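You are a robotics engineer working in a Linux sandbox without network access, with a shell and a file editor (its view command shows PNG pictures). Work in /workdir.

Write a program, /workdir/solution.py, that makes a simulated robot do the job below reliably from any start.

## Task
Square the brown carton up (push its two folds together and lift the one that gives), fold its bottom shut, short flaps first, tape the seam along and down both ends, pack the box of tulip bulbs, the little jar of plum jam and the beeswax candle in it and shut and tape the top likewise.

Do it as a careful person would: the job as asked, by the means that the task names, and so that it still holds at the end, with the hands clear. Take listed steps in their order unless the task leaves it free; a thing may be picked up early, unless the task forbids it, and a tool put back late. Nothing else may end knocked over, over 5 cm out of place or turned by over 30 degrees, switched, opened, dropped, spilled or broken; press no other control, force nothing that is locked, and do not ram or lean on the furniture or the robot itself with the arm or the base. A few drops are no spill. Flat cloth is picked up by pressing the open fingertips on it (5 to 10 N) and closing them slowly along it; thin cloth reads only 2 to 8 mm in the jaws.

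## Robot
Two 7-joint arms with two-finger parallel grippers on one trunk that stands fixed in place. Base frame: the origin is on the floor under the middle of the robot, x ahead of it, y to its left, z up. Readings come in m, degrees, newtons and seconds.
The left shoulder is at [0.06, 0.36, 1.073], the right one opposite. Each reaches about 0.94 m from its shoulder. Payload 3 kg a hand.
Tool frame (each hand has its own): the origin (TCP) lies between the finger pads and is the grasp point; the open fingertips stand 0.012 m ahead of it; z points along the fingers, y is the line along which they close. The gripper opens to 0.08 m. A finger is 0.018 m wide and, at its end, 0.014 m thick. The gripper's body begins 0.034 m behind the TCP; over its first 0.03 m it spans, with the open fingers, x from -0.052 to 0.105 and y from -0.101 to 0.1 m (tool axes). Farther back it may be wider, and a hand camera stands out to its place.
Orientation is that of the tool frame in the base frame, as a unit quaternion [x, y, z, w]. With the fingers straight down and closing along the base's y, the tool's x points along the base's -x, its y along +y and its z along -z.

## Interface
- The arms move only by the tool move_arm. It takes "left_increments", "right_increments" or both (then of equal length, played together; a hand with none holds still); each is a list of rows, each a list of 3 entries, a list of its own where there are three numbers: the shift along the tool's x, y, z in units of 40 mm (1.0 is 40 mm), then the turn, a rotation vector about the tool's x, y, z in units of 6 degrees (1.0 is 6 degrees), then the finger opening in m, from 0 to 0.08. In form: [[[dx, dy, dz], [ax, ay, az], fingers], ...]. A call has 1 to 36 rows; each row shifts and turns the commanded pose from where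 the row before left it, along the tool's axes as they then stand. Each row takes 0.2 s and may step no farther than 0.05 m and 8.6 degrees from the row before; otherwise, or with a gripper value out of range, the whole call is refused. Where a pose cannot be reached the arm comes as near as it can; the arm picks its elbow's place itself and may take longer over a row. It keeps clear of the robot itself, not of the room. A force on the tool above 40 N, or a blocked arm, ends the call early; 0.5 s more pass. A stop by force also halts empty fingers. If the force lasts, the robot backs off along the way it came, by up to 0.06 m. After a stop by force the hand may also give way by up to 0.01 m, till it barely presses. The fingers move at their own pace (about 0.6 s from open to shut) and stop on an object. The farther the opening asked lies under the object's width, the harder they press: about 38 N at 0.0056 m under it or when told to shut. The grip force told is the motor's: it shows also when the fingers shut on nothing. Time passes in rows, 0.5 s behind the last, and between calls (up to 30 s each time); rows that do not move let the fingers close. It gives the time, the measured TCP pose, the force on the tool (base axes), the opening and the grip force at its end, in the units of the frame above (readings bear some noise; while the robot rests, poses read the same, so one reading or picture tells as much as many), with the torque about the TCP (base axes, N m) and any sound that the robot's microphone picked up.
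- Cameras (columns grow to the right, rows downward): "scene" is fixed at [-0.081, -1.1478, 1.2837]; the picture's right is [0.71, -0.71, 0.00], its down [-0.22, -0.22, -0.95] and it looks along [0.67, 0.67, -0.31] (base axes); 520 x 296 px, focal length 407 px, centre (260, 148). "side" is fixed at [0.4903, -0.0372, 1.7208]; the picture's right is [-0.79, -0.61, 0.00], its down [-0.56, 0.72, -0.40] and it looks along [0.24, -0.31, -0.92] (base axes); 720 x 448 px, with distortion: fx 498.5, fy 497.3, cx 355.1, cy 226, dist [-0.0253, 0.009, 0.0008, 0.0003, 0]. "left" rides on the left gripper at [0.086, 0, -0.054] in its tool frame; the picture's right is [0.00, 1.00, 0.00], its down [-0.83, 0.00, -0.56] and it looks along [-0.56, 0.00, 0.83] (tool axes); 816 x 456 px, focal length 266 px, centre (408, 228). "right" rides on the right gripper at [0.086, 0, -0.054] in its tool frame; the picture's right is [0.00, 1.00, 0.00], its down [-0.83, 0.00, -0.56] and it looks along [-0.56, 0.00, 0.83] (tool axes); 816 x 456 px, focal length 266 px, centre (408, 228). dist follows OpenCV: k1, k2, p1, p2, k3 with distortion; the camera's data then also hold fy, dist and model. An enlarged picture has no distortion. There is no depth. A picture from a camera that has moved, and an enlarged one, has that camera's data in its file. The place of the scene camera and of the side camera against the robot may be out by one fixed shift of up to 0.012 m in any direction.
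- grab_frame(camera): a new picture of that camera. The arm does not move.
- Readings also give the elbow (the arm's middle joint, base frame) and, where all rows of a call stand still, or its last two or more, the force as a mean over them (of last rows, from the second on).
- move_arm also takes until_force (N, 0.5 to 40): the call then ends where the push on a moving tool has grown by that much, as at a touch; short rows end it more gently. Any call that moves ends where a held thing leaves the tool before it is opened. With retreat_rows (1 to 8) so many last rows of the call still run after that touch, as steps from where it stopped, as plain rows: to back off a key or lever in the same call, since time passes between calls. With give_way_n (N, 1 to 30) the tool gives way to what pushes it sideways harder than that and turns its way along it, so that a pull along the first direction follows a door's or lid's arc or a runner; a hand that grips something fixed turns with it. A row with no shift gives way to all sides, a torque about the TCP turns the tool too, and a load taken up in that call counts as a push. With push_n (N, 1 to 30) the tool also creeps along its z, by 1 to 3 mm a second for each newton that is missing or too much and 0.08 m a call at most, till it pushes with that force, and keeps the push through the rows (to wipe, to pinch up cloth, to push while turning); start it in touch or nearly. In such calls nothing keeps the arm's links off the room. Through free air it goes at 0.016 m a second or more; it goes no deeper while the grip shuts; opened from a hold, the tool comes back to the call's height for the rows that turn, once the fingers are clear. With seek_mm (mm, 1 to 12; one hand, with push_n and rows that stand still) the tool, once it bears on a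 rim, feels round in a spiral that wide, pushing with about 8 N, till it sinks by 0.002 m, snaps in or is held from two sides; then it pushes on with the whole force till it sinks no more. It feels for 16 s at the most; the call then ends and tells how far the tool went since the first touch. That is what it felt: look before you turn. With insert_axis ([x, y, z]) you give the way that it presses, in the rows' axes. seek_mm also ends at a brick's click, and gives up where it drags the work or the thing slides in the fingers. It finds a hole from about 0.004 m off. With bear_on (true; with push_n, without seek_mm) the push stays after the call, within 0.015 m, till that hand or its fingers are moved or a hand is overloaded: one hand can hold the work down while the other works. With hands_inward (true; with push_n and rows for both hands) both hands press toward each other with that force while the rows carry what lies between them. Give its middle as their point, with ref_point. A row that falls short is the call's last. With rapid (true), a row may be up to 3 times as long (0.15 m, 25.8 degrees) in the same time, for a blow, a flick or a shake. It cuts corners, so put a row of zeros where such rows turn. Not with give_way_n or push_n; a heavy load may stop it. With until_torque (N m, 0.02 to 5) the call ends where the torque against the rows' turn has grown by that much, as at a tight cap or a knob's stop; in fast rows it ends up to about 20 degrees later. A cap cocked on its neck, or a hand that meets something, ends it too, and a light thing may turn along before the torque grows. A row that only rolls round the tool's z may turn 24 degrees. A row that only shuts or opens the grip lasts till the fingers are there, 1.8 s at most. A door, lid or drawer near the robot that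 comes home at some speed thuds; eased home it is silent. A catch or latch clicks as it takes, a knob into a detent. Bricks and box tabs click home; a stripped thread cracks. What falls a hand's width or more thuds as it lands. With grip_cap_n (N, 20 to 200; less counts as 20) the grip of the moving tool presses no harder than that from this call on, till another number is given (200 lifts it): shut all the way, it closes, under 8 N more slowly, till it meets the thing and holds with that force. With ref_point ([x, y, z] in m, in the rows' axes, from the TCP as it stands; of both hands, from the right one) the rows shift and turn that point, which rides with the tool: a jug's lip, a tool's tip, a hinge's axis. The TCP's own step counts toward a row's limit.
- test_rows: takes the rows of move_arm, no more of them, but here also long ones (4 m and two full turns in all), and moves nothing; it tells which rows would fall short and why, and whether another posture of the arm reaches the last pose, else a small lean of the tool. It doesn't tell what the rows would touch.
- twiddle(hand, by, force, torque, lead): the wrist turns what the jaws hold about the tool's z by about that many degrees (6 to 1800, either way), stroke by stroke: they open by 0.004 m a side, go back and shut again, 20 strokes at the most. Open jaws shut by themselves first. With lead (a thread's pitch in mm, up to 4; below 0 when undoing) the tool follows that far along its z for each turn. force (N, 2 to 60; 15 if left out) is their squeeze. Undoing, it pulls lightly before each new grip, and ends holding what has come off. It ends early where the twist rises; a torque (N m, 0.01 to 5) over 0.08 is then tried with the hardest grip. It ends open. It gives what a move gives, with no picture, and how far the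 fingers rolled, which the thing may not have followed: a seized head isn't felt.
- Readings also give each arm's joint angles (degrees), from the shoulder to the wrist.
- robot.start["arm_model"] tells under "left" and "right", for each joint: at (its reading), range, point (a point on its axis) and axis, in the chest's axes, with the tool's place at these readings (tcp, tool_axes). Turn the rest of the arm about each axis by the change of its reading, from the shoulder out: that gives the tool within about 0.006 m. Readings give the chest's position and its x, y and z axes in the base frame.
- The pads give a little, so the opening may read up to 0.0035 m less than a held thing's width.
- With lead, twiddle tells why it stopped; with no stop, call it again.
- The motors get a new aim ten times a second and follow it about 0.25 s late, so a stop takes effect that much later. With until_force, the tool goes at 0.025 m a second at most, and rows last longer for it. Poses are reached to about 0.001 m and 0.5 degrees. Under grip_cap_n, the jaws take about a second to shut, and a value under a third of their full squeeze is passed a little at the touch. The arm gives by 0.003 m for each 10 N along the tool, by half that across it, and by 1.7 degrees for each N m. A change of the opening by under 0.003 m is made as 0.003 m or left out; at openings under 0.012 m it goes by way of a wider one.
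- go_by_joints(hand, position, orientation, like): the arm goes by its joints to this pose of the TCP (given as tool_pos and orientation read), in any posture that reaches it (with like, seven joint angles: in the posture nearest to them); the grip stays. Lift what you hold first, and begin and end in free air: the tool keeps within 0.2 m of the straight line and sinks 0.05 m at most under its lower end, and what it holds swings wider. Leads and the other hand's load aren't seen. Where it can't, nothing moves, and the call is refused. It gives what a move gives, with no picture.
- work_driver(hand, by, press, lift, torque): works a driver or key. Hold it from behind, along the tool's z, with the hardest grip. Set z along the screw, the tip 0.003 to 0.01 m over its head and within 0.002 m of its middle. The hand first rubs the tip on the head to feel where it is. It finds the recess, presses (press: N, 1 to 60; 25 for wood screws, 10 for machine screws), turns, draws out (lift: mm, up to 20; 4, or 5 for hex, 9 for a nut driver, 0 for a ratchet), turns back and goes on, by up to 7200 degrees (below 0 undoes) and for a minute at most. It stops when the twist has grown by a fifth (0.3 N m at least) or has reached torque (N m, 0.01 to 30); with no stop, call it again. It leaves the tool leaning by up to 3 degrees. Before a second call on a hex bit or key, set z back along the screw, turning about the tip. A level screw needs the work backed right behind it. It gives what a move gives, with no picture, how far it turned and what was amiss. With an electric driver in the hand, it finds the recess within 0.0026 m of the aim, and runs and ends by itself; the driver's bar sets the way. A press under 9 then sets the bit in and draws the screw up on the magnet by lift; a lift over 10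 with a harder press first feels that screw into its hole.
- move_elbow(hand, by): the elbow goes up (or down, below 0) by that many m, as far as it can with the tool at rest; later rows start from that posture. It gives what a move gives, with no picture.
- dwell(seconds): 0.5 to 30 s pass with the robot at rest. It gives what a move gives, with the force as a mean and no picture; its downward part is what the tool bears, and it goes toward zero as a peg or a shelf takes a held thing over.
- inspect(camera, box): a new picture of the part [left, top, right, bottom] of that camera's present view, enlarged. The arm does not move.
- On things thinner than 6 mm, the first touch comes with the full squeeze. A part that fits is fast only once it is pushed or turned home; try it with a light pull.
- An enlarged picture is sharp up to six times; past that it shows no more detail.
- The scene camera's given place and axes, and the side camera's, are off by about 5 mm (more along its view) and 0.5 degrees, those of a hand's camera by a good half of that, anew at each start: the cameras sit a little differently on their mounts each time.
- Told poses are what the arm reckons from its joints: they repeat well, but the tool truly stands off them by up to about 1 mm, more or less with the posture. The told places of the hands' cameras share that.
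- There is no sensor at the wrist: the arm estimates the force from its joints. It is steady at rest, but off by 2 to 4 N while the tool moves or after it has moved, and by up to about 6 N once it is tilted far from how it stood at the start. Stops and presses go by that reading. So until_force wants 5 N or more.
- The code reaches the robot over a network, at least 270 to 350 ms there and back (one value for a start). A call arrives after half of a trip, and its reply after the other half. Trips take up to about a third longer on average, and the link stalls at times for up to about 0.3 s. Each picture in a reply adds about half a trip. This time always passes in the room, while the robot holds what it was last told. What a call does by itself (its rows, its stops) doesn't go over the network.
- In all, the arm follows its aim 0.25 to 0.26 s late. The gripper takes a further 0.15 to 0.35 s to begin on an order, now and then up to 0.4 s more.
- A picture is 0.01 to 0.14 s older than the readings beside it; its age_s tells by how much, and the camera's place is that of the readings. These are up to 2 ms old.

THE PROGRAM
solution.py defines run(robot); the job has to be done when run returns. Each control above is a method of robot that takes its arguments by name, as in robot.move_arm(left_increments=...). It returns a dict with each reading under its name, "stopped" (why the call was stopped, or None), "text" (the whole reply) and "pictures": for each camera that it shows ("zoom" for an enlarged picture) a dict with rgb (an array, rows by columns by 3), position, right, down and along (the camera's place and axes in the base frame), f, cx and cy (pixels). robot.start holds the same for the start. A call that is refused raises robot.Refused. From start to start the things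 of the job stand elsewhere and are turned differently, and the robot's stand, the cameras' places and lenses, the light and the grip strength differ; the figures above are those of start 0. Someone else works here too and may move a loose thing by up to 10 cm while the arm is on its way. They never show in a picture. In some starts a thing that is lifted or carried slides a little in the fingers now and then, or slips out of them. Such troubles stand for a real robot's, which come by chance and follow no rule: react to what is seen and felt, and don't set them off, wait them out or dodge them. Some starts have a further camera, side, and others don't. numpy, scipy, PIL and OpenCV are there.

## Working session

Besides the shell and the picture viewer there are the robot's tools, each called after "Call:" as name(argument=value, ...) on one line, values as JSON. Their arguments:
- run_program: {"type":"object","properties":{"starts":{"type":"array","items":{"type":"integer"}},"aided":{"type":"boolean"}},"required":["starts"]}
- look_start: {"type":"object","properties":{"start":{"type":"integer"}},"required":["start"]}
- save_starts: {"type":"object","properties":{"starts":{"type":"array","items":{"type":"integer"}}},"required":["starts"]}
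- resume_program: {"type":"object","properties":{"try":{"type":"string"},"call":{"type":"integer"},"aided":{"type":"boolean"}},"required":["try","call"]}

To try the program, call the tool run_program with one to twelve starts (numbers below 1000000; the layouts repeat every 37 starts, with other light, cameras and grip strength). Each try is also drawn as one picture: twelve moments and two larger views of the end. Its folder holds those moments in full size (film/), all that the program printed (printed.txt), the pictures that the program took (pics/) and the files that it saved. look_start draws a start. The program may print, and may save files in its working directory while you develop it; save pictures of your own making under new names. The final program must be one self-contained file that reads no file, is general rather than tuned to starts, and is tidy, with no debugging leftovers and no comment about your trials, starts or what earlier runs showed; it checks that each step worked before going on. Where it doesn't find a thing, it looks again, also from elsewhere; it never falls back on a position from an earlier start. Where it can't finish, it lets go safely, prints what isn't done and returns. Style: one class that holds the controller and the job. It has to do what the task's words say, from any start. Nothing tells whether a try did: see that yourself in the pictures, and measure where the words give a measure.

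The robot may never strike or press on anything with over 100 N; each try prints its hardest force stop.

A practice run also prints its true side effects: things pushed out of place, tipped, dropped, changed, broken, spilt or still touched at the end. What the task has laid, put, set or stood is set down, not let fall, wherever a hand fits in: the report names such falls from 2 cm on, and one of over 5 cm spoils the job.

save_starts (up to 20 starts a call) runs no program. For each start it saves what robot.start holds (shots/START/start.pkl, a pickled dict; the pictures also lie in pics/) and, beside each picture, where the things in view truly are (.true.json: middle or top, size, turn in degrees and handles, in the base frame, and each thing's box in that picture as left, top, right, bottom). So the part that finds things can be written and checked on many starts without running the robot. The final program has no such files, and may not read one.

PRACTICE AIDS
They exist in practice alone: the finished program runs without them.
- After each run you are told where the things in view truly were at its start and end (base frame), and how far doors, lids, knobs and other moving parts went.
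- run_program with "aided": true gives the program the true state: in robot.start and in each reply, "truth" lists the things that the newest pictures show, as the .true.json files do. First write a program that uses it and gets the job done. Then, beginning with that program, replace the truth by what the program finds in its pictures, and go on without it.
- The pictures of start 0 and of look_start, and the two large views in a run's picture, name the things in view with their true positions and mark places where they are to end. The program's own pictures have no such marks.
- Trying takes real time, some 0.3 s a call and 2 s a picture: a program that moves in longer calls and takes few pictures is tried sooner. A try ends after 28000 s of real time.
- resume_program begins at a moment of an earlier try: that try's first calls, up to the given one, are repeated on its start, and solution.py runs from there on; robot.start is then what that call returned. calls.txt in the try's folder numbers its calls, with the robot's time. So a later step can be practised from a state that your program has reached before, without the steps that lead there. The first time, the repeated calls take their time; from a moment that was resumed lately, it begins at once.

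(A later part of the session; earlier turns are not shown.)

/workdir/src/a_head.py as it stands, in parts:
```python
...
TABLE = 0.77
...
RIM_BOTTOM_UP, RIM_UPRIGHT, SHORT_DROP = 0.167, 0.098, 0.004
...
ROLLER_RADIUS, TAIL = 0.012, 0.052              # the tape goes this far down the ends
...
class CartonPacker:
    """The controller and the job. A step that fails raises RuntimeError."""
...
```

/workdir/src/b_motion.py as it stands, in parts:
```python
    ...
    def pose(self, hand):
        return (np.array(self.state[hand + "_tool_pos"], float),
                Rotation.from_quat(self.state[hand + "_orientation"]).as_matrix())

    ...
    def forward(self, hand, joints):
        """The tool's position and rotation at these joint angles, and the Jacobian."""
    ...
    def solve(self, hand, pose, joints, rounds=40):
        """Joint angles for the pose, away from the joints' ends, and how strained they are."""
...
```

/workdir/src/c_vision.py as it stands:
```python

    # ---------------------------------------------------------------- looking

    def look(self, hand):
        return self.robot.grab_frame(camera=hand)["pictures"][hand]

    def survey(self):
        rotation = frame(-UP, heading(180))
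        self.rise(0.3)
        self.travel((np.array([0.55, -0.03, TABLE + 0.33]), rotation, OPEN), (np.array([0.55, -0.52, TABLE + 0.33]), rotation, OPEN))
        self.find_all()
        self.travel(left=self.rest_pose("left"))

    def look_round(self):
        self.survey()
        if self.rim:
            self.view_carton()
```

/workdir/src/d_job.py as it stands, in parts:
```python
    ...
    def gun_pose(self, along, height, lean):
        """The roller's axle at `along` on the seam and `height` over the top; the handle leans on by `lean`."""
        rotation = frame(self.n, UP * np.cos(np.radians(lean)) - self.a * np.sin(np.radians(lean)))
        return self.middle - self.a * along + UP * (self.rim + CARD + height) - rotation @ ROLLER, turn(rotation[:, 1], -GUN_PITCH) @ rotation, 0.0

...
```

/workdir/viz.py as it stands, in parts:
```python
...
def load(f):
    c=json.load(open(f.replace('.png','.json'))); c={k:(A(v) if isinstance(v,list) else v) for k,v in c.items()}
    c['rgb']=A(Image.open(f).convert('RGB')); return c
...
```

Call:
run_program(starts=[4,5,6,8,9], aided=true)

```text
start 4: the program ran to its end; ended at 947 s after 431 calls; force stops 0; side effects: none; picture: runs/077_start4/film.png
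truly, at the start (base frame, m): brown carton middle [0.643, -0.214, 0.772], turned -83.0 degrees; box of tulip bulbs middle [0.653, -0.019, 0.791], turned -38.0 degrees; brown carton inside top [0.602, -0.219, 0.843], turned -83.0 degrees; little jar of plum jam middle [0.696, -0.525, 0.804], turned -80.0 degrees; beeswax candle middle [0.76, -0.063, 0.797], turned -85.0 degrees; brown carton back bottom flap middle [0.577, -0.363, 0.781], turned to 0.0 degrees (shut 90.0, open 0.0); brown carton right bottom flap middle [0.584, -0.392, 0.774], turned to -0.0 degrees (shut 90.0, open 0.0); brown carton back wall middle [0.66, -0.353, 0.781], turned to 178.0 degrees (shut 90.0, open 0.0); brown carton front bottom flap middle [0.56, -0.224, 0.772], turned to 0.0 degrees (shut 90.0, open 0.0); brown carton left bottom flap middle [0.56, -0.194, 0.778], turned to 0.0 degrees (shut 90.0, open 0.0); brown carton back top flap middle [0.743, -0.343, 0.781], turned to 0.0 degrees (shut 90.0, open 0.0); brown carton left wall middle [0.64, -0.184, 0.778], turned to 2.0 degrees (shut 90.0, open 0.0); light swift arm middle [0.602, -0.475, 0.679], turned -90.0 degrees; brown carton front top flap middle [0.727, -0.204, 0.772], turned to 0.0 degrees (shut 90.0, open 0.0); arm rest board middle [0.635, -0.475, 0.66], turned 180.0 degrees; brown carton left top flap middle [0.719, -0.175, 0.778], turned to 0.0 degrees (shut 90.0, open 0.0)
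truly, at the end (base frame, m): brown carton middle [0.605, -0.214, 0.82], turned 163.0 degrees; box of tulip bulbs middle [0.668, -0.153, 0.798], turned -78.0 degrees; brown carton inside top [0.626, -0.145, 0.778], turned 163.0 degrees; little jar of plum jam middle [0.577, -0.098, 0.811], turned 76.0 degrees; beeswax candle middle [0.57, -0.16, 0.804], turned -146.0 degrees; brown carton front top flap middle [0.615, -0.18, 0.868], turned to 90.2 degrees (shut 90.0, open 0.0); brown carton left top flap middle [0.686, -0.165, 0.864], turned to 89.9 degrees (shut 90.0, open 0.0); teal tape gun middle [0.739, -0.672, 0.799], turned 3.0 degrees; light swift arm middle [0.602, -0.475, 0.679], turned -90.0 degrees; brown carton right top flap middle [0.56, -0.123, 0.864], turned to 89.9 degrees (shut 90.0, open 0.0); brown carton back top flap middle [0.631, -0.109, 0.868], turned to 90.2 degrees (shut 90.0, open 0.0)
truly, parts that move: brown carton back bottom flap turns from 90 (shut) to 0 (open) degrees: 0 at the start, -4.3 to 90.3 on the way, 90 at the end; brown carton right bottom flap turns from 90 (shut) to 0 (open) degrees: -0 at the start, -0 to 132 on the way, 89.7 at the end; brown carton back wall turns from 90 (shut) to 0 (open) degrees: 178 at the start, 45 to 178 on the way, 92.7 at the end; brown carton front bottom flap turns from 90 (shut) to 0 (open) degrees: 0 at the start, -0.4 to 90.4 on the way, 90 at the end; brown carton left bottom flap turns from 90 (shut) to 0 (open) degrees: 0 at the start, 0 to 133.6 on the way, 89.7 at the end; brown carton back top flap turns from 90 (shut) to 0 (open) degrees: 0 at the start, -111.3 to 90.3 on the way, 90.2 at the end; brown carton left wall turns from 90 (shut) to 0 (open) degrees: 2 at the start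, 2 to 135 on the way, 87.3 at the end; brown carton front top flap turns from 90 (shut) to 0 (open) degrees: 0 at the start, -113 to 90.4 on the way, 90.2 at the end
Trying to pack the box of tulip bulbs: a pose was out of reach
Trying to pack the box of tulip bulbs: a pose was out of reach

start 5: the program crashed; ended at 840 s after 393 calls; force stops 0; side effects: pc gun is still touched; picture: runs/077_start5/film.png
truly, at the start (base frame, m): brown carton middle [0.691, -0.281, 0.772], turned -98.0 degrees; box of tulip bulbs middle [0.613, -0.105, 0.791], turned -45.0 degrees; brown carton inside top [0.649, -0.275, 0.843], turned -98.0 degrees; little jar of plum jam middle [0.685, -0.587, 0.804], turned -74.0 degrees; beeswax candle middle [0.753, -0.065, 0.797], turned -94.0 degrees; brown carton back bottom flap middle [0.589, -0.408, 0.781], turned to 0.0 degrees (shut 90.0, open 0.0); brown carton front bottom flap middle [0.608, -0.269, 0.772], turned to 0.0 degrees (shut 90.0, open 0.0); brown carton left bottom flap middle [0.616, -0.24, 0.778], turned to 0.0 degrees (shut 90.0, open 0.0); brown carton back wall middle [0.672, -0.419, 0.781], turned to 178.0 degrees (shut 90.0, open 0.0); brown carton left wall middle [0.695, -0.251, 0.778], turned to 2.0 degrees (shut 90.0, open 0.0); brown carton left top flap middle [0.774, -0.262, 0.778], turned to 0.0 degrees (shut 90.0, open 0.0); brown carton front top flap middle [0.774, -0.292, 0.772], turned to 0.0 degrees (shut 90.0, open 0.0); brown carton back top flap middle [0.755, -0.431, 0.781], turned to 0.0 degrees (shut 90.0, open 0.0); checked napkin middle [0.969, 0.016, 0.807], its own corners [[1.05, -0.079, 0.783], [0.895, 0.055, 0.775], [1.008, 0.097, 0.775], [1.03, 0.073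, 0.775]], 23% lying open
truly, at the end (base frame, m): brown carton middle [0.606, -0.21, 0.82], turned 163.0 degrees; box of tulip bulbs middle [0.669, -0.15, 0.798], turned 102.0 degrees; brown carton inside top [0.627, -0.142, 0.778], turned 163.0 degrees; little jar of plum jam middle [0.58, -0.094, 0.811], turned 112.0 degrees; beeswax candle middle [0.577, -0.158, 0.804], turned 155.0 degrees; teal tape gun middle [0.383, -0.066, 1.324], turned -16.0 degrees
truly, parts that move: brown carton back bottom flap turns from 90 (shut) to 0 (open) degrees: 0 at the start, -3.5 to 90.3 on the way, 90 at the end; brown carton front bottom flap turns from 90 (shut) to 0 (open) degrees: 0 at the start, -0.2 to 90.4 on the way, 90 at the end; brown carton left bottom flap turns from 90 (shut) to 0 (open) degrees: 0 at the start, 0 to 128.1 on the way, 89.7 at the end; brown carton back wall turns from 90 (shut) to 0 (open) degrees: 178 at the start, 45 to 178 on the way, 91.2 at the end; brown carton left wall turns from 90 (shut) to 0 (open) degrees: 2 at the start, 2 to 135 on the way, 88.8 at the end; brown carton left top flap turns from 90 (shut) to 0 (open) degrees: 0 at the start, -112.5 to 101.9 on the way, 89.9 at the end; brown carton front top flap turns from 90 (shut) to 0 (open) degrees: 0 at the start, -115.5 to 90.5 on the way, 90.3 at the end; brown carton back top flap turns from 90 (shut) to 0 (open) degrees: 0 at the start, -111.7 to 90.3 on the way, 90.3 at the end
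Trying to tape the top: it found no way there; nothing moved
Trying to tape the top: it found no way there; nothing moved
Traceback (most recent call last):
  File "solution.py", line 1096, in run
    (Aided if AIDED else Dev)(robot).go()
    ~~~~~~~~~~~~~~~~~~~~~~~~~~~~~~~~~~~^^
  File "solution.py", line 1060, in go
    if not s.attempt(*steps[i]): s.out("GAVE UP"); s.let_go(); return
                                                   ~~~~~~~~^^
  File "solution.py", line 1051, in let_go
    s.out("FAILED (see printed)", s.state["left_joint angles"], s.state["right_joint angles"]); s.robot.grab_frame(camera="scene"); CartonPacker.let_go(s)
                                                                                                                                    ~~~~~~~~~~~~~~~~~~~^^^
  File "solution.py", line 958, in let_go
    self.stand_down(self.held, *self.things[self.held], *self.hold)
    ~~~~~~~~~~~~~~~^^^^^^^^^^^^^^^^^^^^^^^^^^^^^^^^^^^^^^^^^^^^^^^^
  File "solution.py", line 421, in stand_down
    self.travel(right=[shifted(pose, UP * (0.22 if name == GUN else 0.085)), pose], pace=0.7)
    ~~~~~~~~~~~^^^^^^^^^^^^^^^^^^^^^^^^^^^^^^^^^^^^^^^^^^^^^^^^^^^^^^^^^^^^^^^^^^^^^^^^^^^^^^
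  File "solution.py", line 291, in travel
    self.swing(ways, pace)
    ~~~~~~~~~~^^^^^^^^^^^^
  File "solution.py", line 298, in swing
    self.unwind(hand)
    ~~~~~~~~~~~^^^^^^
  File "solution.py", line 318, in unwind
    self.state = self.robot.go_by_joints(hand=hand, position=position.tolist(), orientation=Rotation.from_matrix(rotation).as_quat().tolist(),
                 ~~~~~~~~~~~~~~~~~~~~~~~^^^^^^^^^^^^^^^^^^^^^^^^^^^^^^^^^^^^^^^^^^^^^^^^^^^^^^^^^^^^^^^^^^^^^^^^^^^^^^^^^^^^^^^^^^^^^^^^^^^^^^
  File "solution.py", line 996, in call
    r = getattr(s.r, name)(**kw); s.d.note(name, kw, r); return r
Refused: it found no way there; nothing moved

start 6: the program crashed; ended at 850 s after 390 calls; force stops 0; side effects: pc gun is still touched; picture: runs/077_start6/film.png
truly, at the start (base frame, m): brown carton middle [0.744, -0.284, 0.772], turned -67.0 degrees; box of tulip bulbs middle [0.603, -0.077, 0.791], turned 91.0 degrees; brown carton inside top [0.705, -0.301, 0.843], turned -67.0 degrees; little jar of plum jam middle [0.685, -0.591, 0.804], turned -66.0 degrees; beeswax candle middle [0.742, -0.096, 0.797], turned -89.0 degrees; brown carton left bottom flap middle [0.658, -0.288, 0.778], turned to 0.0 degrees (shut 90.0, open 0.0); brown carton front bottom flap middle [0.666, -0.317, 0.772], turned to 0.0 degrees (shut 90.0, open 0.0); brown carton back bottom flap middle [0.721, -0.446, 0.781], turned to 0.0 degrees (shut 90.0, open 0.0); brown carton right bottom flap middle [0.736, -0.472, 0.774], turned to -0.0 degrees (shut 90.0, open 0.0); brown carton left wall middle [0.732, -0.257, 0.778], turned to 2.0 degrees (shut 90.0, open 0.0)
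truly, at the end (base frame, m): brown carton middle [0.609, -0.215, 0.82], turned 163.0 degrees; box of tulip bulbs middle [0.673, -0.155, 0.798], turned 102.0 degrees; brown carton inside top [0.63, -0.146, 0.778], turned 163.0 degrees; little jar of plum jam middle [0.583, -0.098, 0.811], turned 75.0 degrees; beeswax candle middle [0.578, -0.161, 0.804], turned 95.0 degrees; teal tape gun middle [0.689, -0.429, 1.579], turned -50.0 degrees; brown carton back top flap middle [0.635, -0.11, 0.868], turned to 90.2 degrees (shut 90.0, open 0.0); brown carton back wall middle [0.645, -0.076, 0.82], turned to 92.7 degrees (shut 90.0, open 0.0); brown carton right top flap middle [0.564, -0.124, 0.864], turned to 89.9 degrees (shut 90.0, open 0.0); brown carton left top flap middle [0.69, -0.167, 0.864], turned to 89.9 degrees (shut 90.0, open 0.0); brown carton front top flap middle [0.62, -0.181, 0.868], turned to 90.2 degrees (shut 90.0, open 0.0); brown carton back bottom flap middle [0.635, -0.11, 0.772], turned to 90.0 degrees (shut 90.0, open 0.0); brown carton left wall middle [0.724, -0.176, 0.82], turned to 87.3 degrees (shut 90.0, open 0.0); brown carton right wall middle [0.53, -0.115, 0.82], turned to 87.3 degrees (shut 90.0, open 0.0); checked napkin middle [0.969, 0.016, 0.807], its own corners [[1.05, -0.079, 0.783], [0.895, 0.055, 0.775], [1.008, 0.097, 0.775], [1.03, 0.073, 0.775]], 23% lying open; brown carton left bottom flap middle [0.69, -0.167, 0.775], turned to 89.7 degrees (shut 90.0, open 0.0)
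truly, parts that move: brown carton left bottom flap turns from 90 (shut) to 0 (open) degrees: 0 at the start, 0 to 133.4 on the way, 89.7 at the end; brown carton front bottom flap turns from 90 (shut) to 0 (open) degrees: 0 at the start, 0 to 90.4 on the way, 90 at the end; brown carton back bottom flap turns from 90 (shut) to 0 (open) degrees: 0 at the start, -3.2 to 90.3 on the way, 90 at the end; brown carton right bottom flap turns from 90 (shut) to 0 (open) degrees: -0 at the start, -0 to 130.5 on the way, 89.7 at the end; brown carton left wall turns from 90 (shut) to 0 (open) degrees: 2 at the start, 2 to 135 on the way, 87.3 at the end; brown carton back wall turns from 90 (shut) to 0 (open) degrees: 178 at the start, 45 to 178 on the way, 92.7 at the end; brown carton left top flap turns from 90 (shut) to 0 (open) degrees: 0 at the start, -108.8 to 103.3 on the way, 89.9 at the end; brown carton front top flap turns from 90 (shut) to 0 (open) degrees: 0 at the start, -112.3 to 90.4 on the way, 90.2 at the end
Trying to tape the top: a pose was out of reach
Trying to tape the top: a pose was out of reach
Trying to tape the top: a pose was out of reach
Trying to tape the top: a pose was out of reach
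Traceback (most recent call last):
  File "solution.py", line 1096, in run
    (Aided if AIDED else Dev)(robot).go()
    ~~~~~~~~~~~~~~~~~~~~~~~~~~~~~~~~~~~^^
  File "solution.py", line 1060, in go
    if not s.attempt(*steps[i]): s.out("GAVE UP"); s.let_go(); return
                                                   ~~~~~~~~^^
  File "solution.py", line 1051, in let_go
    s.out("FAILED (see printed)", s.state["left_joint angles"], s.state["right_joint angles"]); s.robot.grab_frame(camera="scene"); CartonPacker.let_go(s)
                                                                                                                                    ~~~~~~~~~~~~~~~~~~~^^^
  File "solution.py", line 954, in let_go
    self.move(right=shifted(self.aim["right"], UP * 0.12), step=0.015, slack=0.1)
    ~~~~~~~~~^^^^^^^^^^^^^^^^^^^^^^^^^^^^^^^^^^^^^^^^^^^^^^^^^^^^^^^^^^^^^^^^^^^^
  File "solution.py", line 234, in move
    return self.play({hand: poses + poses[-1:] * settle for hand, poses in path.items()}, slack, options)
           ~~~~~~~~~^^^^^^^^^^^^^^^^^^^^^^^^^^^^^^^^^^^^^^^^^^^^^^^^^^^^^^^^^^^^^^^^^^^^^^^^^^^^^^^^^^^^^
  File "solution.py", line 1045, in play
    try: return CartonPacker.play(s, path, slack, options)
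                ~~~~~~~~~~~~~~~~~^^^^^^^^^^^^^^^^^^^^^^^^^
  File "solution.py", line 263, in play
    raise RuntimeError("a pose was out of reach")
RuntimeError: a pose was out of reach

start 8: the program ran to its end; ended at 485 s after 270 calls; force stops 0; side effects: none; picture: runs/077_start8/film.png
truly, at the start (base frame, m): brown carton middle [0.735, -0.203, 0.772], turned -94.0 degrees; box of tulip bulbs middle [0.595, 0.016, 0.791], turned -40.0 degrees; brown carton inside top [0.693, -0.2, 0.843], turned -94.0 degrees; little jar of plum jam middle [0.69, -0.545, 0.804], turned -90.0 degrees; beeswax candle middle [0.73, -0.05, 0.797], turned -90.0 degrees; brown carton back bottom flap middle [0.642, -0.337, 0.781], turned to 0.0 degrees (shut 90.0, open 0.0); brown carton right bottom flap middle [0.644, -0.367, 0.774], turned to -0.0 degrees (shut 90.0, open 0.0); brown carton front bottom flap middle [0.651, -0.197, 0.772], turned to 0.0 degrees (shut 90.0, open 0.0); brown carton back wall middle [0.726, -0.342, 0.781], turned to 178.0 degrees (shut 90.0, open 0.0); brown carton left bottom flap middle [0.657, -0.167, 0.778], turned to 0.0 degrees (shut 90.0, open 0.0); arm rest board middle [0.635, -0.475, 0.66], turned 180.0 degrees; brown carton left wall middle [0.737, -0.173, 0.778], turned to 2.0 degrees (shut 90.0, open 0.0); brown carton back top flap middle [0.809, -0.348, 0.781], turned to 0.0 degrees (shut 90.0, open 0.0)
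truly, at the end (base frame, m): box of tulip bulbs middle [0.83, -0.531, 0.791], turned 90.0 degrees; brown carton inside top [0.521, 0.058, 0.843], turned -96.0 degrees; little jar of plum jam middle [0.69, -0.545, 0.804], turned -90.0 degrees; beeswax candle middle [0.601, -0.509, 0.797], turned 150.0 degrees; brown carton back top flap middle [0.632, -0.094, 0.78], turned to 0.5 degrees (shut 90.0, open 0.0); brown carton left bottom flap middle [0.486, 0.091, 0.778], turned to 0.0 degrees (shut 90.0, open 0.0); brown carton back wall middle [0.549, -0.086, 0.781], turned to 178.0 degrees (shut 90.0, open 0.0); brown carton left wall middle [0.566, 0.083, 0.778], turned to 2.0 degrees (shut 90.0, open 0.0); brown carton front bottom flap middle [0.479, 0.062, 0.772], turned to 0.0 degrees (shut 90.0, open 0.0); brown carton back bottom flap middle [0.465, -0.078, 0.781], turned to 0.0 degrees (shut 90.0, open 0.0)
truly, parts that move: brown carton back bottom flap turns from 90 (shut) to 0 (open) degrees: 0 at the start, 0 to 0 on the way, 0 at the end; brown carton right bottom flap turns from 90 (shut) to 0 (open) degrees: -0 at the start, -0 to -0 on the way, 0 at the end; brown carton front bottom flap turns from 90 (shut) to 0 (open) degrees: 0 at the start, 0 to 0 on the way, 0 at the end; brown carton back wall turns from 90 (shut) to 0 (open) degrees: 178 at the start, 178 to 178 on the way, 178 at the end; brown carton left bottom flap turns from 90 (shut) to 0 (open) degrees: 0 at the start, 0 to 0 on the way, 0 at the end; brown carton left wall turns from 90 (shut) to 0 (open) degrees: 2 at the start, 2 to 2 on the way, 2 at the end; brown carton back top flap turns from 90 (shut) to 0 (open) degrees: 0 at the start, 0 to 0.5 on the way, 0.5 at the end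; brown carton left top flap turns from 90 (shut) to 0 (open) degrees: 0 at the start, 0 to 0 on the way, 0 at the end
Trying to clear the work area: stopped in row 5 (right hand): the held thing left the tool; the commanded pose is now the measured one
Trying to square the carton up: the flat carton would not slide to its place
Trying to square the carton up: the flat carton would not slide to its place
Trying to square the carton up: the flat carton would not slide to its place
Trying to square the carton up: the flat carton would not slide to its place

start 9: the program crashed; ended at 870 s after 394 calls; force stops 0; side effects: pc gun is still touched; picture: runs/077_start9/film.png
truly, at the start (base frame, m): brown carton middle [0.7, -0.274, 0.772], turned -47.0 degrees; box of tulip bulbs middle [0.602, -0.037, 0.791], turned 90.0 degrees; brown carton inside top [0.669, -0.303, 0.843], turned -47.0 degrees; little jar of plum jam middle [0.661, -0.521, 0.804], turned -83.0 degrees; beeswax candle middle [0.74, -0.017, 0.797], turned -112.0 degrees; brown carton left top flap middle [0.737, -0.198, 0.778], turned to 0.0 degrees (shut 90.0, open 0.0); brown carton left wall middle [0.679, -0.252, 0.778], turned to 2.0 degrees (shut 90.0, open 0.0); brown carton front top flap middle [0.761, -0.217, 0.772], turned to 0.0 degrees (shut 90.0, open 0.0); brown carton left bottom flap middle [0.621, -0.307, 0.778], turned to 0.0 degrees (shut 90.0, open 0.0); brown carton front bottom flap middle [0.639, -0.332, 0.772], turned to 0.0 degrees (shut 90.0, open 0.0)
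truly, at the end (base frame, m): brown carton middle [0.604, -0.214, 0.82], turned 162.0 degrees; box of tulip bulbs middle [0.669, -0.155, 0.798], turned -78.0 degrees; brown carton inside top [0.627, -0.146, 0.778], turned 162.0 degrees; little jar of plum jam middle [0.579, -0.097, 0.811], turned 49.0 degrees; beeswax candle middle [0.575, -0.161, 0.804], turned 93.0 degrees; teal tape gun middle [0.657, -0.366, 1.654], turned -56.0 degrees; brown carton back top flap middle [0.632, -0.11, 0.868], turned to 90.2 degrees (shut 90.0, open 0.0); brown carton back wall middle [0.643, -0.076, 0.82], turned to 92.8 degrees (shut 90.0, open 0.0); brown carton right top flap middle [0.562, -0.123, 0.864], turned to 89.9 degrees (shut 90.0, open 0.0); brown carton left top flap middle [0.686, -0.167, 0.864], turned to 89.9 degrees (shut 90.0, open 0.0); brown carton front top flap middle [0.616, -0.18, 0.868], turned to 90.2 degrees (shut 90.0, open 0.0); checked napkin middle [0.969, 0.066, 0.807], its own corners [[1.05, -0.029, 0.783], [0.895, 0.105, 0.775], [1.008, 0.147, 0.775], [1.03, 0.123, 0.775]], 23% lying open; brown carton back bottom flap middle [0.632, -0.11, 0.772], turned to 90.0 degrees (shut 90.0, open 0.0); brown carton left wall middle [0.721, -0.177, 0.82], turned to 87.2 degrees (shut 90.0, open 0.0); brown carton right wall middle [0.527, -0.113, 0.82], turned to 87.2 degrees (shut 90.0, open 0.0); brown carton left bottom flap middle [0.686, -0.167, 0.775], turned to 89.7 degrees (shut 90.0, open 0.0)
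truly, parts that move: brown carton left top flap turns from 90 (shut) to 0 (open) degrees: 0 at the start, -109.9 to 102.7 on the way, 89.9 at the end; brown carton left wall turns from 90 (shut) to 0 (open) degrees: 2 at the start, 2 to 135 on the way, 87.2 at the end; brown carton front top flap turns from 90 (shut) to 0 (open) degrees: 0 at the start, -113.2 to 90.4 on the way, 90.2 at the end; brown carton left bottom flap turns from 90 (shut) to 0 (open) degrees: 0 at the start, 0 to 132.9 on the way, 89.7 at the end; brown carton front bottom flap turns from 90 (shut) to 0 (open) degrees: 0 at the start, -0.2 to 90.4 on the way, 90 at the end; brown carton back bottom flap turns from 90 (shut) to 0 (open) degrees: 0 at the start, -3.9 to 90.3 on the way, 90 at the end; brown carton right bottom flap turns from 90 (shut) to 0 (open) degrees: -0 at the start, -0.1 to 130.9 on the way, 89.7 at the end; brown carton back wall turns from 90 (shut) to 0 (open) degrees: 178 at the start, 45 to 178 on the way, 92.8 at the end
Trying to tape the top: a pose was out of reach
Trying to tape the top: a pose was out of reach
Trying to tape the top: a pose was out of reach
Trying to tape the top: a pose was out of reach
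Traceback (most recent call last):
  File "solution.py", line 1096, in run
    (Aided if AIDED else Dev)(robot).go()
    ~~~~~~~~~~~~~~~~~~~~~~~~~~~~~~~~~~~^^
  File "solution.py", line 1060, in go
    if not s.attempt(*steps[i]): s.out("GAVE UP"); s.let_go(); return
                                                   ~~~~~~~~^^
  File "solution.py", line 1051, in let_go
    s.out("FAILED (see printed)", s.state["left_joint angles"], s.state["right_joint angles"]); s.robot.grab_frame(camera="scene"); CartonPacker.let_go(s)
                                                                                                                                    ~~~~~~~~~~~~~~~~~~~^^^
  File "solution.py", line 954, in let_go
    self.move(right=shifted(self.aim["right"], UP * 0.12), step=0.015, slack=0.1)
    ~~~~~~~~~^^^^^^^^^^^^^^^^^^^^^^^^^^^^^^^^^^^^^^^^^^^^^^^^^^^^^^^^^^^^^^^^^^^^
  File "solution.py", line 234, in move
    return self.play({hand: poses + poses[-1:] * settle for hand, poses in path.items()}, slack, options)
           ~~~~~~~~~^^^^^^^^^^^^^^^^^^^^^^^^^^^^^^^^^^^^^^^^^^^^^^^^^^^^^^^^^^^^^^^^^^^^^^^^^^^^^^^^^^^^^
  File "solution.py", line 1045, in play
    try: return CartonPacker.play(s, path, slack, options)
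                ~~~~~~~~~~~~~~~~~^^^^^^^^^^^^^^^^^^^^^^^^^
  File "solution.py", line 263, in play
    raise RuntimeError("a pose was out of reach")
RuntimeError: a pose was out of reach
```

```bash
cd /workdir && cat > fl <<'E'
#!/bin/bash
# fl rundir-prefix [B] [max]: context of first failures
cd /workdir; for d in $(ls -d runs/$1*); do echo "== $d $(grep '^===' $d/log.txt | tail -1) G:$(grep -o ' G[0-9]* ' $d/log.txt | sort | uniq -c | sort -rn | head -1 | awk '{print $2}')"; grep -v '   err' $d/log.txt | sed 's/ >> .*//;s/approached as far as the arm can: //;s/ (1 is at the shoulder)//;s/h([-0-9 ]*)//;s/; the commanded pose is now th//' | grep -E -m${3:-3} -B${2:-1} 'FAILED|JUMP|MOVED|GOBY' | cut -c1-${4:-220}; done
E
chmod +x fl; ./fl 077 1 5; grep -v '   err' runs/077_start8/log.txt | sed -n '/stage 2/,$p' | sed -n '1,26p' | cut -c1-170
```

```text
== runs/077_start4 === end 430 G:G30
#206 t480 turn_over>carry |L p(675 -13 1036) F(-2 -1 -1) g50.0 |R p(574 -290 1036) F(-2 -1 1) g49.7
#207 t485 swing>unwind GOBY [-10.529646132879236, 1.4622163688159655, -1.2003652568573755, 137.86568921618687, 86.93183011902369, 74.09385264235597, 42.12652052342753] [2.7, 1.5, -14.4, 137.9, 87.2, 74.2, 42.0]
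--
#235 t540 pick>reach_for |R p(800 -527 926) F(2 1 2) g79.4 TXT right hand out of reach, row 1 (row 1: the arm is stretched; short by 0.026 m and 0.0 degrees)
FAILED (see printed) [5.6, 29.1, 17.3, 88.6, 1.6, 62.8, -87.9] [-6.4, 70.4, -5.2, 26.5, -12.7, 96.1, -53.7]
--
#251 t568 pick>reach_for |R p(800 -527 927) F(1 0 1) g79.4 TXT right hand out of reach, row 1 (row 1: the arm is stretched; short by 0.027 m and 0.0 degrees)
FAILED (see printed) [14.6, 28.6, 6.1, 87.9, 8.0, 63.8, -91.9] [-12.2, 70.1, 15.8, 27.6, -31.6, 97.1, -50.1]
--
#306 t664 view_carton>travel |L p(702 120 1010) F(1 1 1) g79.8 |R p(589 -129 978) F(0 -0 1) g66.8
#307 t666 swing>unwind GOBY [-58.135566290940524, 59.88392992668475, 86.57935987331007, 120.66525217285616, -48.45214884443052, 55.41239141904956, -174.97537103136992] [-58.1, 59.2, 86.3, 120.8, -47.8, 54.9, -175.5]
--
#311 t674 travel>swing |L p(702 103 1010) F(0 0 1) g79.8
#312 t678 swing>unwind GOBY [10.155684598420288, -0.8654346115442519, -0.02131473392263986, 124.6932405127022, -0.3007548504082905, 56.43622869779677, -61.40087236305791] [-7.0, -0.9, 17.2, 124.6, -0.1, 56.6, -61.5]
== runs/077_start5 === stage 15 tape the top call 328 real 757 G:G20
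#166 t363 end_tape>roll |R p(361 -57 1026) F(-0 5 -5) g22.0 TXT right hand out of reach, row 18 (row 18: joint 5 at its end; short by 0.004 m and 1.0 degrees) HELD(-28 18 9)t90 G20 T(0.14 -0.48 0.44)
FAILED (see printed) [-0.4, 45.2, 42.2, 87.4, 3.7, 49.7, -81.8] [60.3, -27.1, -22.0, 169.0, 163.8, 47.1, -72.2]
--
=== stage 8 turn the carton over call 192 real 493
#193 t426 swing>unwind GOBY [31.612822717329944, -6.700233428765228, -0.2529679695583296, 131.90567001904483, -0.3033728354666551, 54.38166247911239, 51.698295182021205] [34.9, -6.8, -3.5, 132.0, -0.9, 54.4, 52.1]
--
#272 t589 view_carton>travel |L p(707 122 1010) F(-0 -1 0) g79.9 |R p(593 -129 978) F(-1 -1 -2) g67.0
#273 t591 swing>unwind GOBY [-57.334426160013656, 59.9441677814149, 86.25655511273163, 119.85707724046459, -48.28034930727902, 55.640718373902686, -175.3994515519862] [-57.3, 59.4, 85.9, 120.0, -47.6, 55.1, -175.9]
--
#277 t600 travel>swing |L p(705 104 1010) F(0 -1 1) g79.9
#278 t604 swing>unwind GOBY [10.211731532396554, -0.5495408951932667, -0.03769756111691711, 124.17102206956625, -0.301649402409895, 56.391197787581966, -61.275088489206084] [-44.6, -0.7, 54.7, 123.9, 0.0, 56.7, -61.6]
--
#376 t818 end_tape>press_roller |R p(350 -55 908) F(-1 3 -4) g22.0 TXT right hand out of reach, row 1 (row 1: joint 3, 5 at its end; short by 0.011 m and 1.0 degrees) HELD(-28 21 11)t91 G19 T(0.11 -0.54 0.42)
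FAILED (see printed) [6.6, 47.1, 31.6, 88.9, 13.0, 43.0, -88.5] [-122.6, -6.8, 162.2, 170.6, 164.1, 87.1, -83.2]
== runs/077_start6 === stage 15 tape the top call 329 real 765 G:G27
#206 t475 turn_over>carry |L p(675 -13 1035) F(0 -1 2) g50.1 |R p(574 -288 1034) F(-1 1 -4) g50.1
#207 t478 swing>unwind GOBY [-10.51942051596429, 1.4293184383950595, -1.2098404213654217, 137.88707401587604, 86.92470799156493, 74.08812838211479, 42.13847768094376] [-0.8, 1.4, -11.0, 138.0, 87.1, 74.1, 42.1]
--
#273 t595 view_carton>travel |L p(708 120 1011) F(0 1 -0) g80.0 |R p(592 -130 978) F(-0 2 -0) g67.2
#274 t597 swing>unwind GOBY [-57.791601080213745, 59.87430403252705, 86.23269109398748, 120.09302639264469, -48.0174000078837, 55.22436670334516, -174.93224655699967] [-57.8, 59.4, 86.1, 120.2, -47.7, 54.9, -175.0]
--
#278 t606 travel>swing |L p(709 101 1010) F(0 -0 0) g80.0
#279 t609 swing>unwind GOBY [9.943981874008749, -0.5014019539059489, -0.03799973337390653, 124.24434683544521, -0.1887655489832609, 56.311286192849565, -61.595143414590055] [-43.7, -0.8, 53.4, 124.2, 0.6, 56.3, -62.3]
--
#382 t843 travel>swing |R p(682 -428 1540) F(-1 -4 -9) g22.0 TXT right hand out of reach, row 33 (row 33: joint 6 at its end; short by 0.006 m and 2.0 degrees) HELD(-29 16 9)t79 G27 T(-0.54 -0.11 0.26)
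FAILED (see printed) [-16.3, 35.5, 39.3, 86.5, 11.3, 65.6, -95.3] [113.5, -34.9, -79.5, 52.4, 152.3, -33.0, -159.3]
--
#384 t845 let_go>let_go |R p(683 -428 1543) F(-0 -3 -9) g22.0 TXT right hand out of reach, row 1 (row 1: joint 5, 6 at its end; short by 0.012 m and 0.0 degrees) HELD(-30 17 9)t79 G27 T(-0.57 -0.19 0.17)
FAILED (see printed) [-16.3, 35.5, 39.3, 86.5, 11.3, 65.6, -95.3] [114.6, -32.1, -87.2, 50.1, 164.6, -32.9, -166.5]
== runs/077_start8 === stage 2 square the carton up call 54 real 109 G:G32
#27 t61 make_room>pick |R p(729 -49 884) F(0 1 1) g37.4 STOP row 5 (right hand): the held thing left the toole HELD(-10 0 87)t0 G0 T(-0.07 0.14 0.08)
FAILED (see printed) [-26.2, -33.2, 30.9, 141.9, 17.5, 68.4, -6.5] [18.1, 46.3, 11.5, 77.9, -19.2, 57.3, -83.1]
--
#62 t-1 true_carton>look
MOVED carton 0.09949176946874662
--
#70 t-1 true_carton>look
MOVED carton 0.09949176946874662
--
#78 t-1 true_carton>look
MOVED carton 0.09949176946874662
--
#86 t-1 true_carton>look
MOVED carton 0.09949176946874662
== runs/077_start9 === stage 15 tape the top call 333 real 798 G:G42
#209 t482 turn_over>carry |L p(674 -12 1036) F(-1 1 -0) g49.7 |R p(573 -288 1035) F(0 1 -2) g50.0
#210 t486 swing>unwind GOBY [-10.51481170883119, 1.4769325664690436, -1.1950960240638242, 137.83624909217457, 86.9480728527706, 74.0788435099812, 42.13586339298932] [-5.4, 1.4, -6.3, 137.9, 87.2, 74.2, 42.0]
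--
#277 t614 view_carton>travel |L p(706 120 1009) F(-0 -2 1) g79.9 |R p(592 -130 978) F(-1 2 -1) g67.3
#278 t616 swing>unwind GOBY [-57.96865093144961, 59.78930962571527, 86.3933890571301, 120.45367282090992, -48.36446695764743, 55.30425553007258, -174.92420221293855] [-58.0, 59.1, 86.2, 120.5, -47.4, 54.9, -175.5]
--
#282 t624 travel>swing |L p(706 101 1010) F(-1 -1 1) g79.9
#283 t628 swing>unwind GOBY [10.15872635540586, -1.096746577981604, -0.08898393576251466, 124.99611741109872, -0.2541789994402958, 55.74144332203594, -60.974445392787516] [-9.1, -1.1, 19.0, 125.0, 0.2, 55.7, -61.4]
--
#386 t863 travel>swing |R p(654 -360 1614) F(2 2 -4) g22.0 TXT right hand out of reach, row 31 (row 31: joint 6 at its end; short by 0.005 m and 2.0 degrees) HELD(-28 17 10)t90 G42 T(-0.18 -0.10 0.36)
FAILED (see printed) [-17.3, 37.0, 41.2, 85.1, 9.4, 66.5, -95.4] [122.2, -34.8, -73.1, 44.9, 147.7, -32.9, -147.0]
--
#388 t865 let_go>let_go |R p(654 -360 1616) F(-1 3 -4) g22.0 TXT right hand out of reach, row 1 (row 1: joint 5, 6 at its end; short by 0.012 m and 0.0 degrees) HELD(-28 17 10)t90 G42 T(-0.27 -0.03 0.38)
FAILED (see printed) [-17.3, 37.0, 41.2, 85.2, 9.4, 66.5, -95.4] [124.9, -31.7, -83.8, 40.3, 162.5, -33.6, -155.0]
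=== stage 2 square the carton up call 54 real 109
#55 t119 travel>swing |R p(729 -272 931) F(0 0 1) g80.0 >> (735 -203 772) y-94.0 t0 w2 b[0 ? 0 0]
#56 t-1 true_carton>look
#57 t122 square_up>lay_flat |R p(728 -272 802) F(0 -0 1) g80.0 >> w2 b[0 ? 0 0]
#58 t123 square_up>lay_flat |R p(730 -273 795) F(-5 0 15) g79.8 >> w2 b[0 ? 0 0]
#59 t126 square_up>lay_flat |R p(676 -192 795) F(3 -4 16) g80.0 >> w2 b[0 ? 0 0]
#60 t128 square_up>lay_flat |R p(673 -190 912) F(-0 -0 0) g80.0 >> w2 b[0 ? 0 0]
#61 t130 lay_flat>rise |R p(672 -190 1010) F(-1 0 1) g80.0 >> w2 b[0 ? 0 0]
#62 t-1 true_carton>look
MOVED carton 0.09949176946874662
#63 t132 travel>swing |R p(728 -273 932) F(-0 1 -0) g80.0 >> w2 b[0 ? 0 0]
#64 t-1 true_carton>look
#65 t135 square_up>lay_flat |R p(729 -273 801) F(0 0 0) g80.0 >> w2 b[0 ? 0 0]
#66 t137 square_up>lay_flat |R p(730 -273 794) F(-3 -1 13) g79.8 >> w2 b[0 ? 0 0]
#67 t140 square_up>lay_flat |R p(676 -190 794) F(4 -3 11) g79.5 >> w2 b[0 ? 0 0]
#68 t142 square_up>lay_flat |R p(672 -190 913) F(-0 -1 2) g80.0 >> w2 b[0 ? 0 0]
#69 t143 lay_flat>rise |R p(672 -191 1012) F(1 0 0) g80.0 >> w2 b[0 ? 0 0]
#70 t-1 true_carton>look
MOVED carton 0.09949176946874662
#71 t146 travel>swing |R p(727 -273 932) F(-1 1 0) g80.0 >> w2 b[0 ? 0 0]
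#72 t-1 true_carton>look
#73 t149 square_up>lay_flat |R p(728 -273 801) F(-1 0 2) g80.0 >> w2 b[0 ? 0 0]
#74 t150 square_up>lay_flat |R p(730 -273 791) F(-3 -0 9) g79.8 >> w2 b[0 ? 0 0]
#75 t154 square_up>lay_flat |R p(676 -190 791) F(2 -2 8) g79.8 >> w2 b[0 ? 0 0]
#76 t155 square_up>lay_flat |R p(674 -190 912) F(1 0 -1) g80.0 >> w2 b[0 ? 0 0]
#77 t157 lay_flat>rise |R p(674 -190 1011) F(1 0 0) g80.0 >> w2 b[0 ? 0 0]
```

```bash
cd /workdir && cat > tmp/kin.py <<'E'
import sys,pickle,types,numpy as np
src=''.join(open('/workdir/src/'+f).read() for f in ('a_head.py','b_motion.py','c_vision.py','d_job.py'))
exec(src)
st=pickle.load(open('/workdir/shots/0/start.pkl','rb'))
P=CartonPacker(types.SimpleNamespace(start=st))
low,high=P.arms['right']['range']
def ik(pose,q,hand='right'):
    for _ in range(12):
        p,R,J=P.forward(hand,q); e=np.r_[pose[0]-p,0.3*Rotation.from_matrix(pose[1]@R.T).as_rotvec()]
        if np.linalg.norm(e)<1e-4: return q,J
        d=J.T@np.linalg.solve(J@J.T+1e-5*np.eye(6),e); q=q+d*min(1,0.3/np.abs(d).max())
    return None,None
def manifold(pose,q0,n=60,h=0.06):
    q0,J0=ik(pose,q0); out=[]
    if q0 is None: return []
    v0=np.linalg.svd(J0)[2][-1]
    for sg in (1,-1):
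        q=q0; v=v0*sg; L=[]
        for i in range(n):
            q,J=ik(pose,q+h*v)
            if q is None: break
            w=np.linalg.svd(J)[2][-1]; v=w*np.sign(w@v); L.append(q)
        out=L[::-1]+[q0] if sg==1 else out+L
    return out
def margin(q): return np.degrees(np.minimum(q-low,high-q))
E
cat > tmp/t1.py <<'E'
exec(open('/workdir/tmp/kin.py').read())
np.set_printoptions(precision=0,suppress=True,linewidth=150)
P.middle=np.array([0.615,-0.152,TABLE]); P.yaw=-18
for rim in (RIM_BOTTOM_UP,RIM_UPRIGHT):
    P.rim=rim
    for pt in ((0.122,-0.01,86),(0.122,-0.01,78)):
        print(rim,pt)
        M=manifold(P.gun_pose(*pt),np.radians([-24,17,53,169,153,81,-98]))
        for q in M[::12]: print('  ',np.degrees(q),'%.0f'%margin(q).min())
E
python3 tmp/t1.py
```

```text
0.167 (0.122, -0.01, 86)
   [  31. -129.  163.  166.  204.   32.   60.] -40
   [  11. -119.  141.  169.  208.   41.   36.] -44
   [  -5. -100.  122.  172.  207.   53.   12.] -43
   [-15. -76. 106. 174. 201.  64. -13.] -37
   [-18. -51.  89. 176. 190.  71. -37.] -26
   [-10. -30.  66. 176. 178.  73. -59.] -14
   [ 10. -19.  36. 176. 170.  72. -72.] -6
   [ 36. -15.   6. 175. 166.  70. -80.] -2
   [ 63. -16. -25. 175. 163.  68. -87.] -1
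   [ 87. -23. -55. 174. 159.  64. -97.] -0
   [ 102.  -41.  -81.  172.  154.   56. -116.] 2
0.167 (0.122, -0.01, 78)
   [  32. -132.  167.  169.  201.   40.   74.] -37
   [  11. -123.  142.  171.  202.   47.   53.] -38
   [  -5. -106.  120.  173.  199.   56.   29.] -35
   [-14. -82. 102. 175. 192.  63.   3.] -28
   [-15. -58.  84. 176. 182.  66. -22.] -18
   [ -5. -37.  60. 175. 172.  65. -44.] -8
   [ 15. -25.  31. 175. 167.  62. -60.] -3
   [ 40. -22.   1. 174. 163.  59. -71.] 0
   [ 65. -25. -30. 173. 161.  56. -81.] 1
   [ 87. -34. -59. 172. 159.  50. -96.] 2
   [  99.  -54.  -81.  170.  158.   42. -120.] 4
0.098 (0.122, -0.01, 86)
   [124.  22. -69. 173. 181.  90. -65.] -17
   [ 95.   9. -51. 173. 170.  89. -79.] -6
   [ 65.   6. -24. 173. 167.  88. -83.] -3
   [ 35.   6.   4. 173. 165.  87. -86.] -1
   [  5.   7.  32. 173. 162.  86. -89.] 1
   [-25.  12.  58. 172. 158.  84. -95.] 2
   [ -49.   32.   69.  170.  147.   73. -112.] 4
   [ -62.   59.   67.  167.  139.   56. -133.] 7
   [ -74.   84.   62.  163.  139.   38. -156.] 11
   [ -85.  105.   52.  159.  146.   24. -183.] -6
   [ -97.  118.   40.  155.  161.   16. -214.] -19
0.098 (0.122, -0.01, 78)
   [  14. -120.  149.  165.  213.   38.   45.] -49
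   [  -5. -104.  131.  168.  214.   52.   22.] -50
   [-20. -81. 118. 171. 208.  66.  -1.] -44
   [-30. -55. 106. 173. 196.  77. -25.] -32
   [-36. -30.  93. 174. 181.  81. -49.] -17
   [-27.  -9.  71. 173. 168.  79. -68.] -4
   [ -1.  -4.  41. 173. 165.  77. -73.] -1
   [ 28.  -3.  11. 173. 164.  77. -75.] 0
   [ 57.  -3. -19. 173. 163.  76. -77.] 1
   [ 85.  -4. -48. 173. 162.  76. -79.] 1
   [111. -11. -78. 172. 158.  73. -85.] 2
```

```bash
cd /workdir && cat > tmp/t2.py <<'E'
exec(open('/workdir/tmp/kin.py').read())
np.set_printoptions(precision=0,suppress=True,linewidth=150)
def best(pt,q0):
    M=manifold(P.gun_pose(*pt),np.radians(q0),n=14,h=0.15)
    M=[q for q in M if abs(q[2])<np.radians(80)]
    if not M: return -99,None
    q=max(M,key=lambda q:margin(q).min()); return margin(q).min(),q
def farlean():
    for lean in range(-60,-20,2):
        ok=True
        for P.rim in (RIM_BOTTOM_UP,RIM_UPRIGHT):
            for h in (0.03,-TAIL):
                m,q=best((-0.125,h,lean),[-10,60,10,55,70,75,105])
                if m<1 or q[3]<np.radians(30): ok=False;break
            if not ok:break
        if ok: return lean
    return 0
for y in (-0.19,-0.15,-0.11,-0.07):
  for x in (0.62,0.645,0.67):
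    row=[]
    for yaw in (-26,-20,-14,-8):
        P.middle=np.array([x,y,TABLE]); P.yaw=yaw
        near=[]
        for P.rim in (RIM_BOTTOM_UP,RIM_UPRIGHT):
            near.append(min(best((0.123,h,82),[10,0,20,169,153,81,-88])[0] for h in (0,-TAIL)))
        row.append('%d:far%d near%.0f/%.0f'%(yaw,farlean(),*near))
    print(x,y,' | '.join(row),flush=True)
E
time python3 tmp/t2.py
```

```text
0.62 -0.19 -26:far-46 near-8/-11 | -20:far-42 near-1/-1 | -14:far-36 near-3/-3 | -8:far-28 near-3/-3
0.645 -0.19 -26:far-42 near-6/6 | -20:far-36 near2/2 | -14:far-28 near1/0 | -8:far0 near0/1
0.67 -0.19 -26:far-36 near-4/10 | -20:far-28 near5/8 | -14:far0 near4/4 | -8:far0 near4/4
0.62 -0.15 -26:far-46 near-17/1 | -20:far-42 near-1/-5 | -14:far-36 near-0/-0 | -8:far-28 near-1/-1
0.645 -0.15 -26:far-42 near-14/4 | -20:far-36 near1/8 | -14:far-28 near3/3 | -8:far-22 near2/2
0.67 -0.15 -26:far-36 near-9/6 | -20:far-30 near2/13 | -14:far0 near6/10 | -8:far0 near5/7
0.62 -0.11 -26:far-46 near-21/-0 | -20:far-42 near-11/6 | -14:far-36 near3/2 | -8:far-30 near1/1
0.645 -0.11 -26:far-42 near-18/2 | -20:far-36 near-7/9 | -14:far-30 near6/10 | -8:far-22 near4/5
0.67 -0.11 -26:far-38 near-15/3 | -20:far-30 near-2/11 | -14:far-22 near9/15 | -8:far0 near8/12
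0.62 -0.07 -26:far-46 near-27/-1 | -20:far-42 near-15/4 | -14:far-36 near-4/11 | -8:far-28 near5/8
0.645 -0.07 -26:far-42 near-24/0 | -20:far-36 near-12/6 | -14:far-28 near2/14 | -8:far0 near8/13
0.67 -0.07 -26:far-36 near-21/1 | -20:far-30 near-9/7 | -14:far0 near5/16 | -8:far0 near12/17
real	0m6.162s
user	0m6.122s
sys	0m0.063s
```

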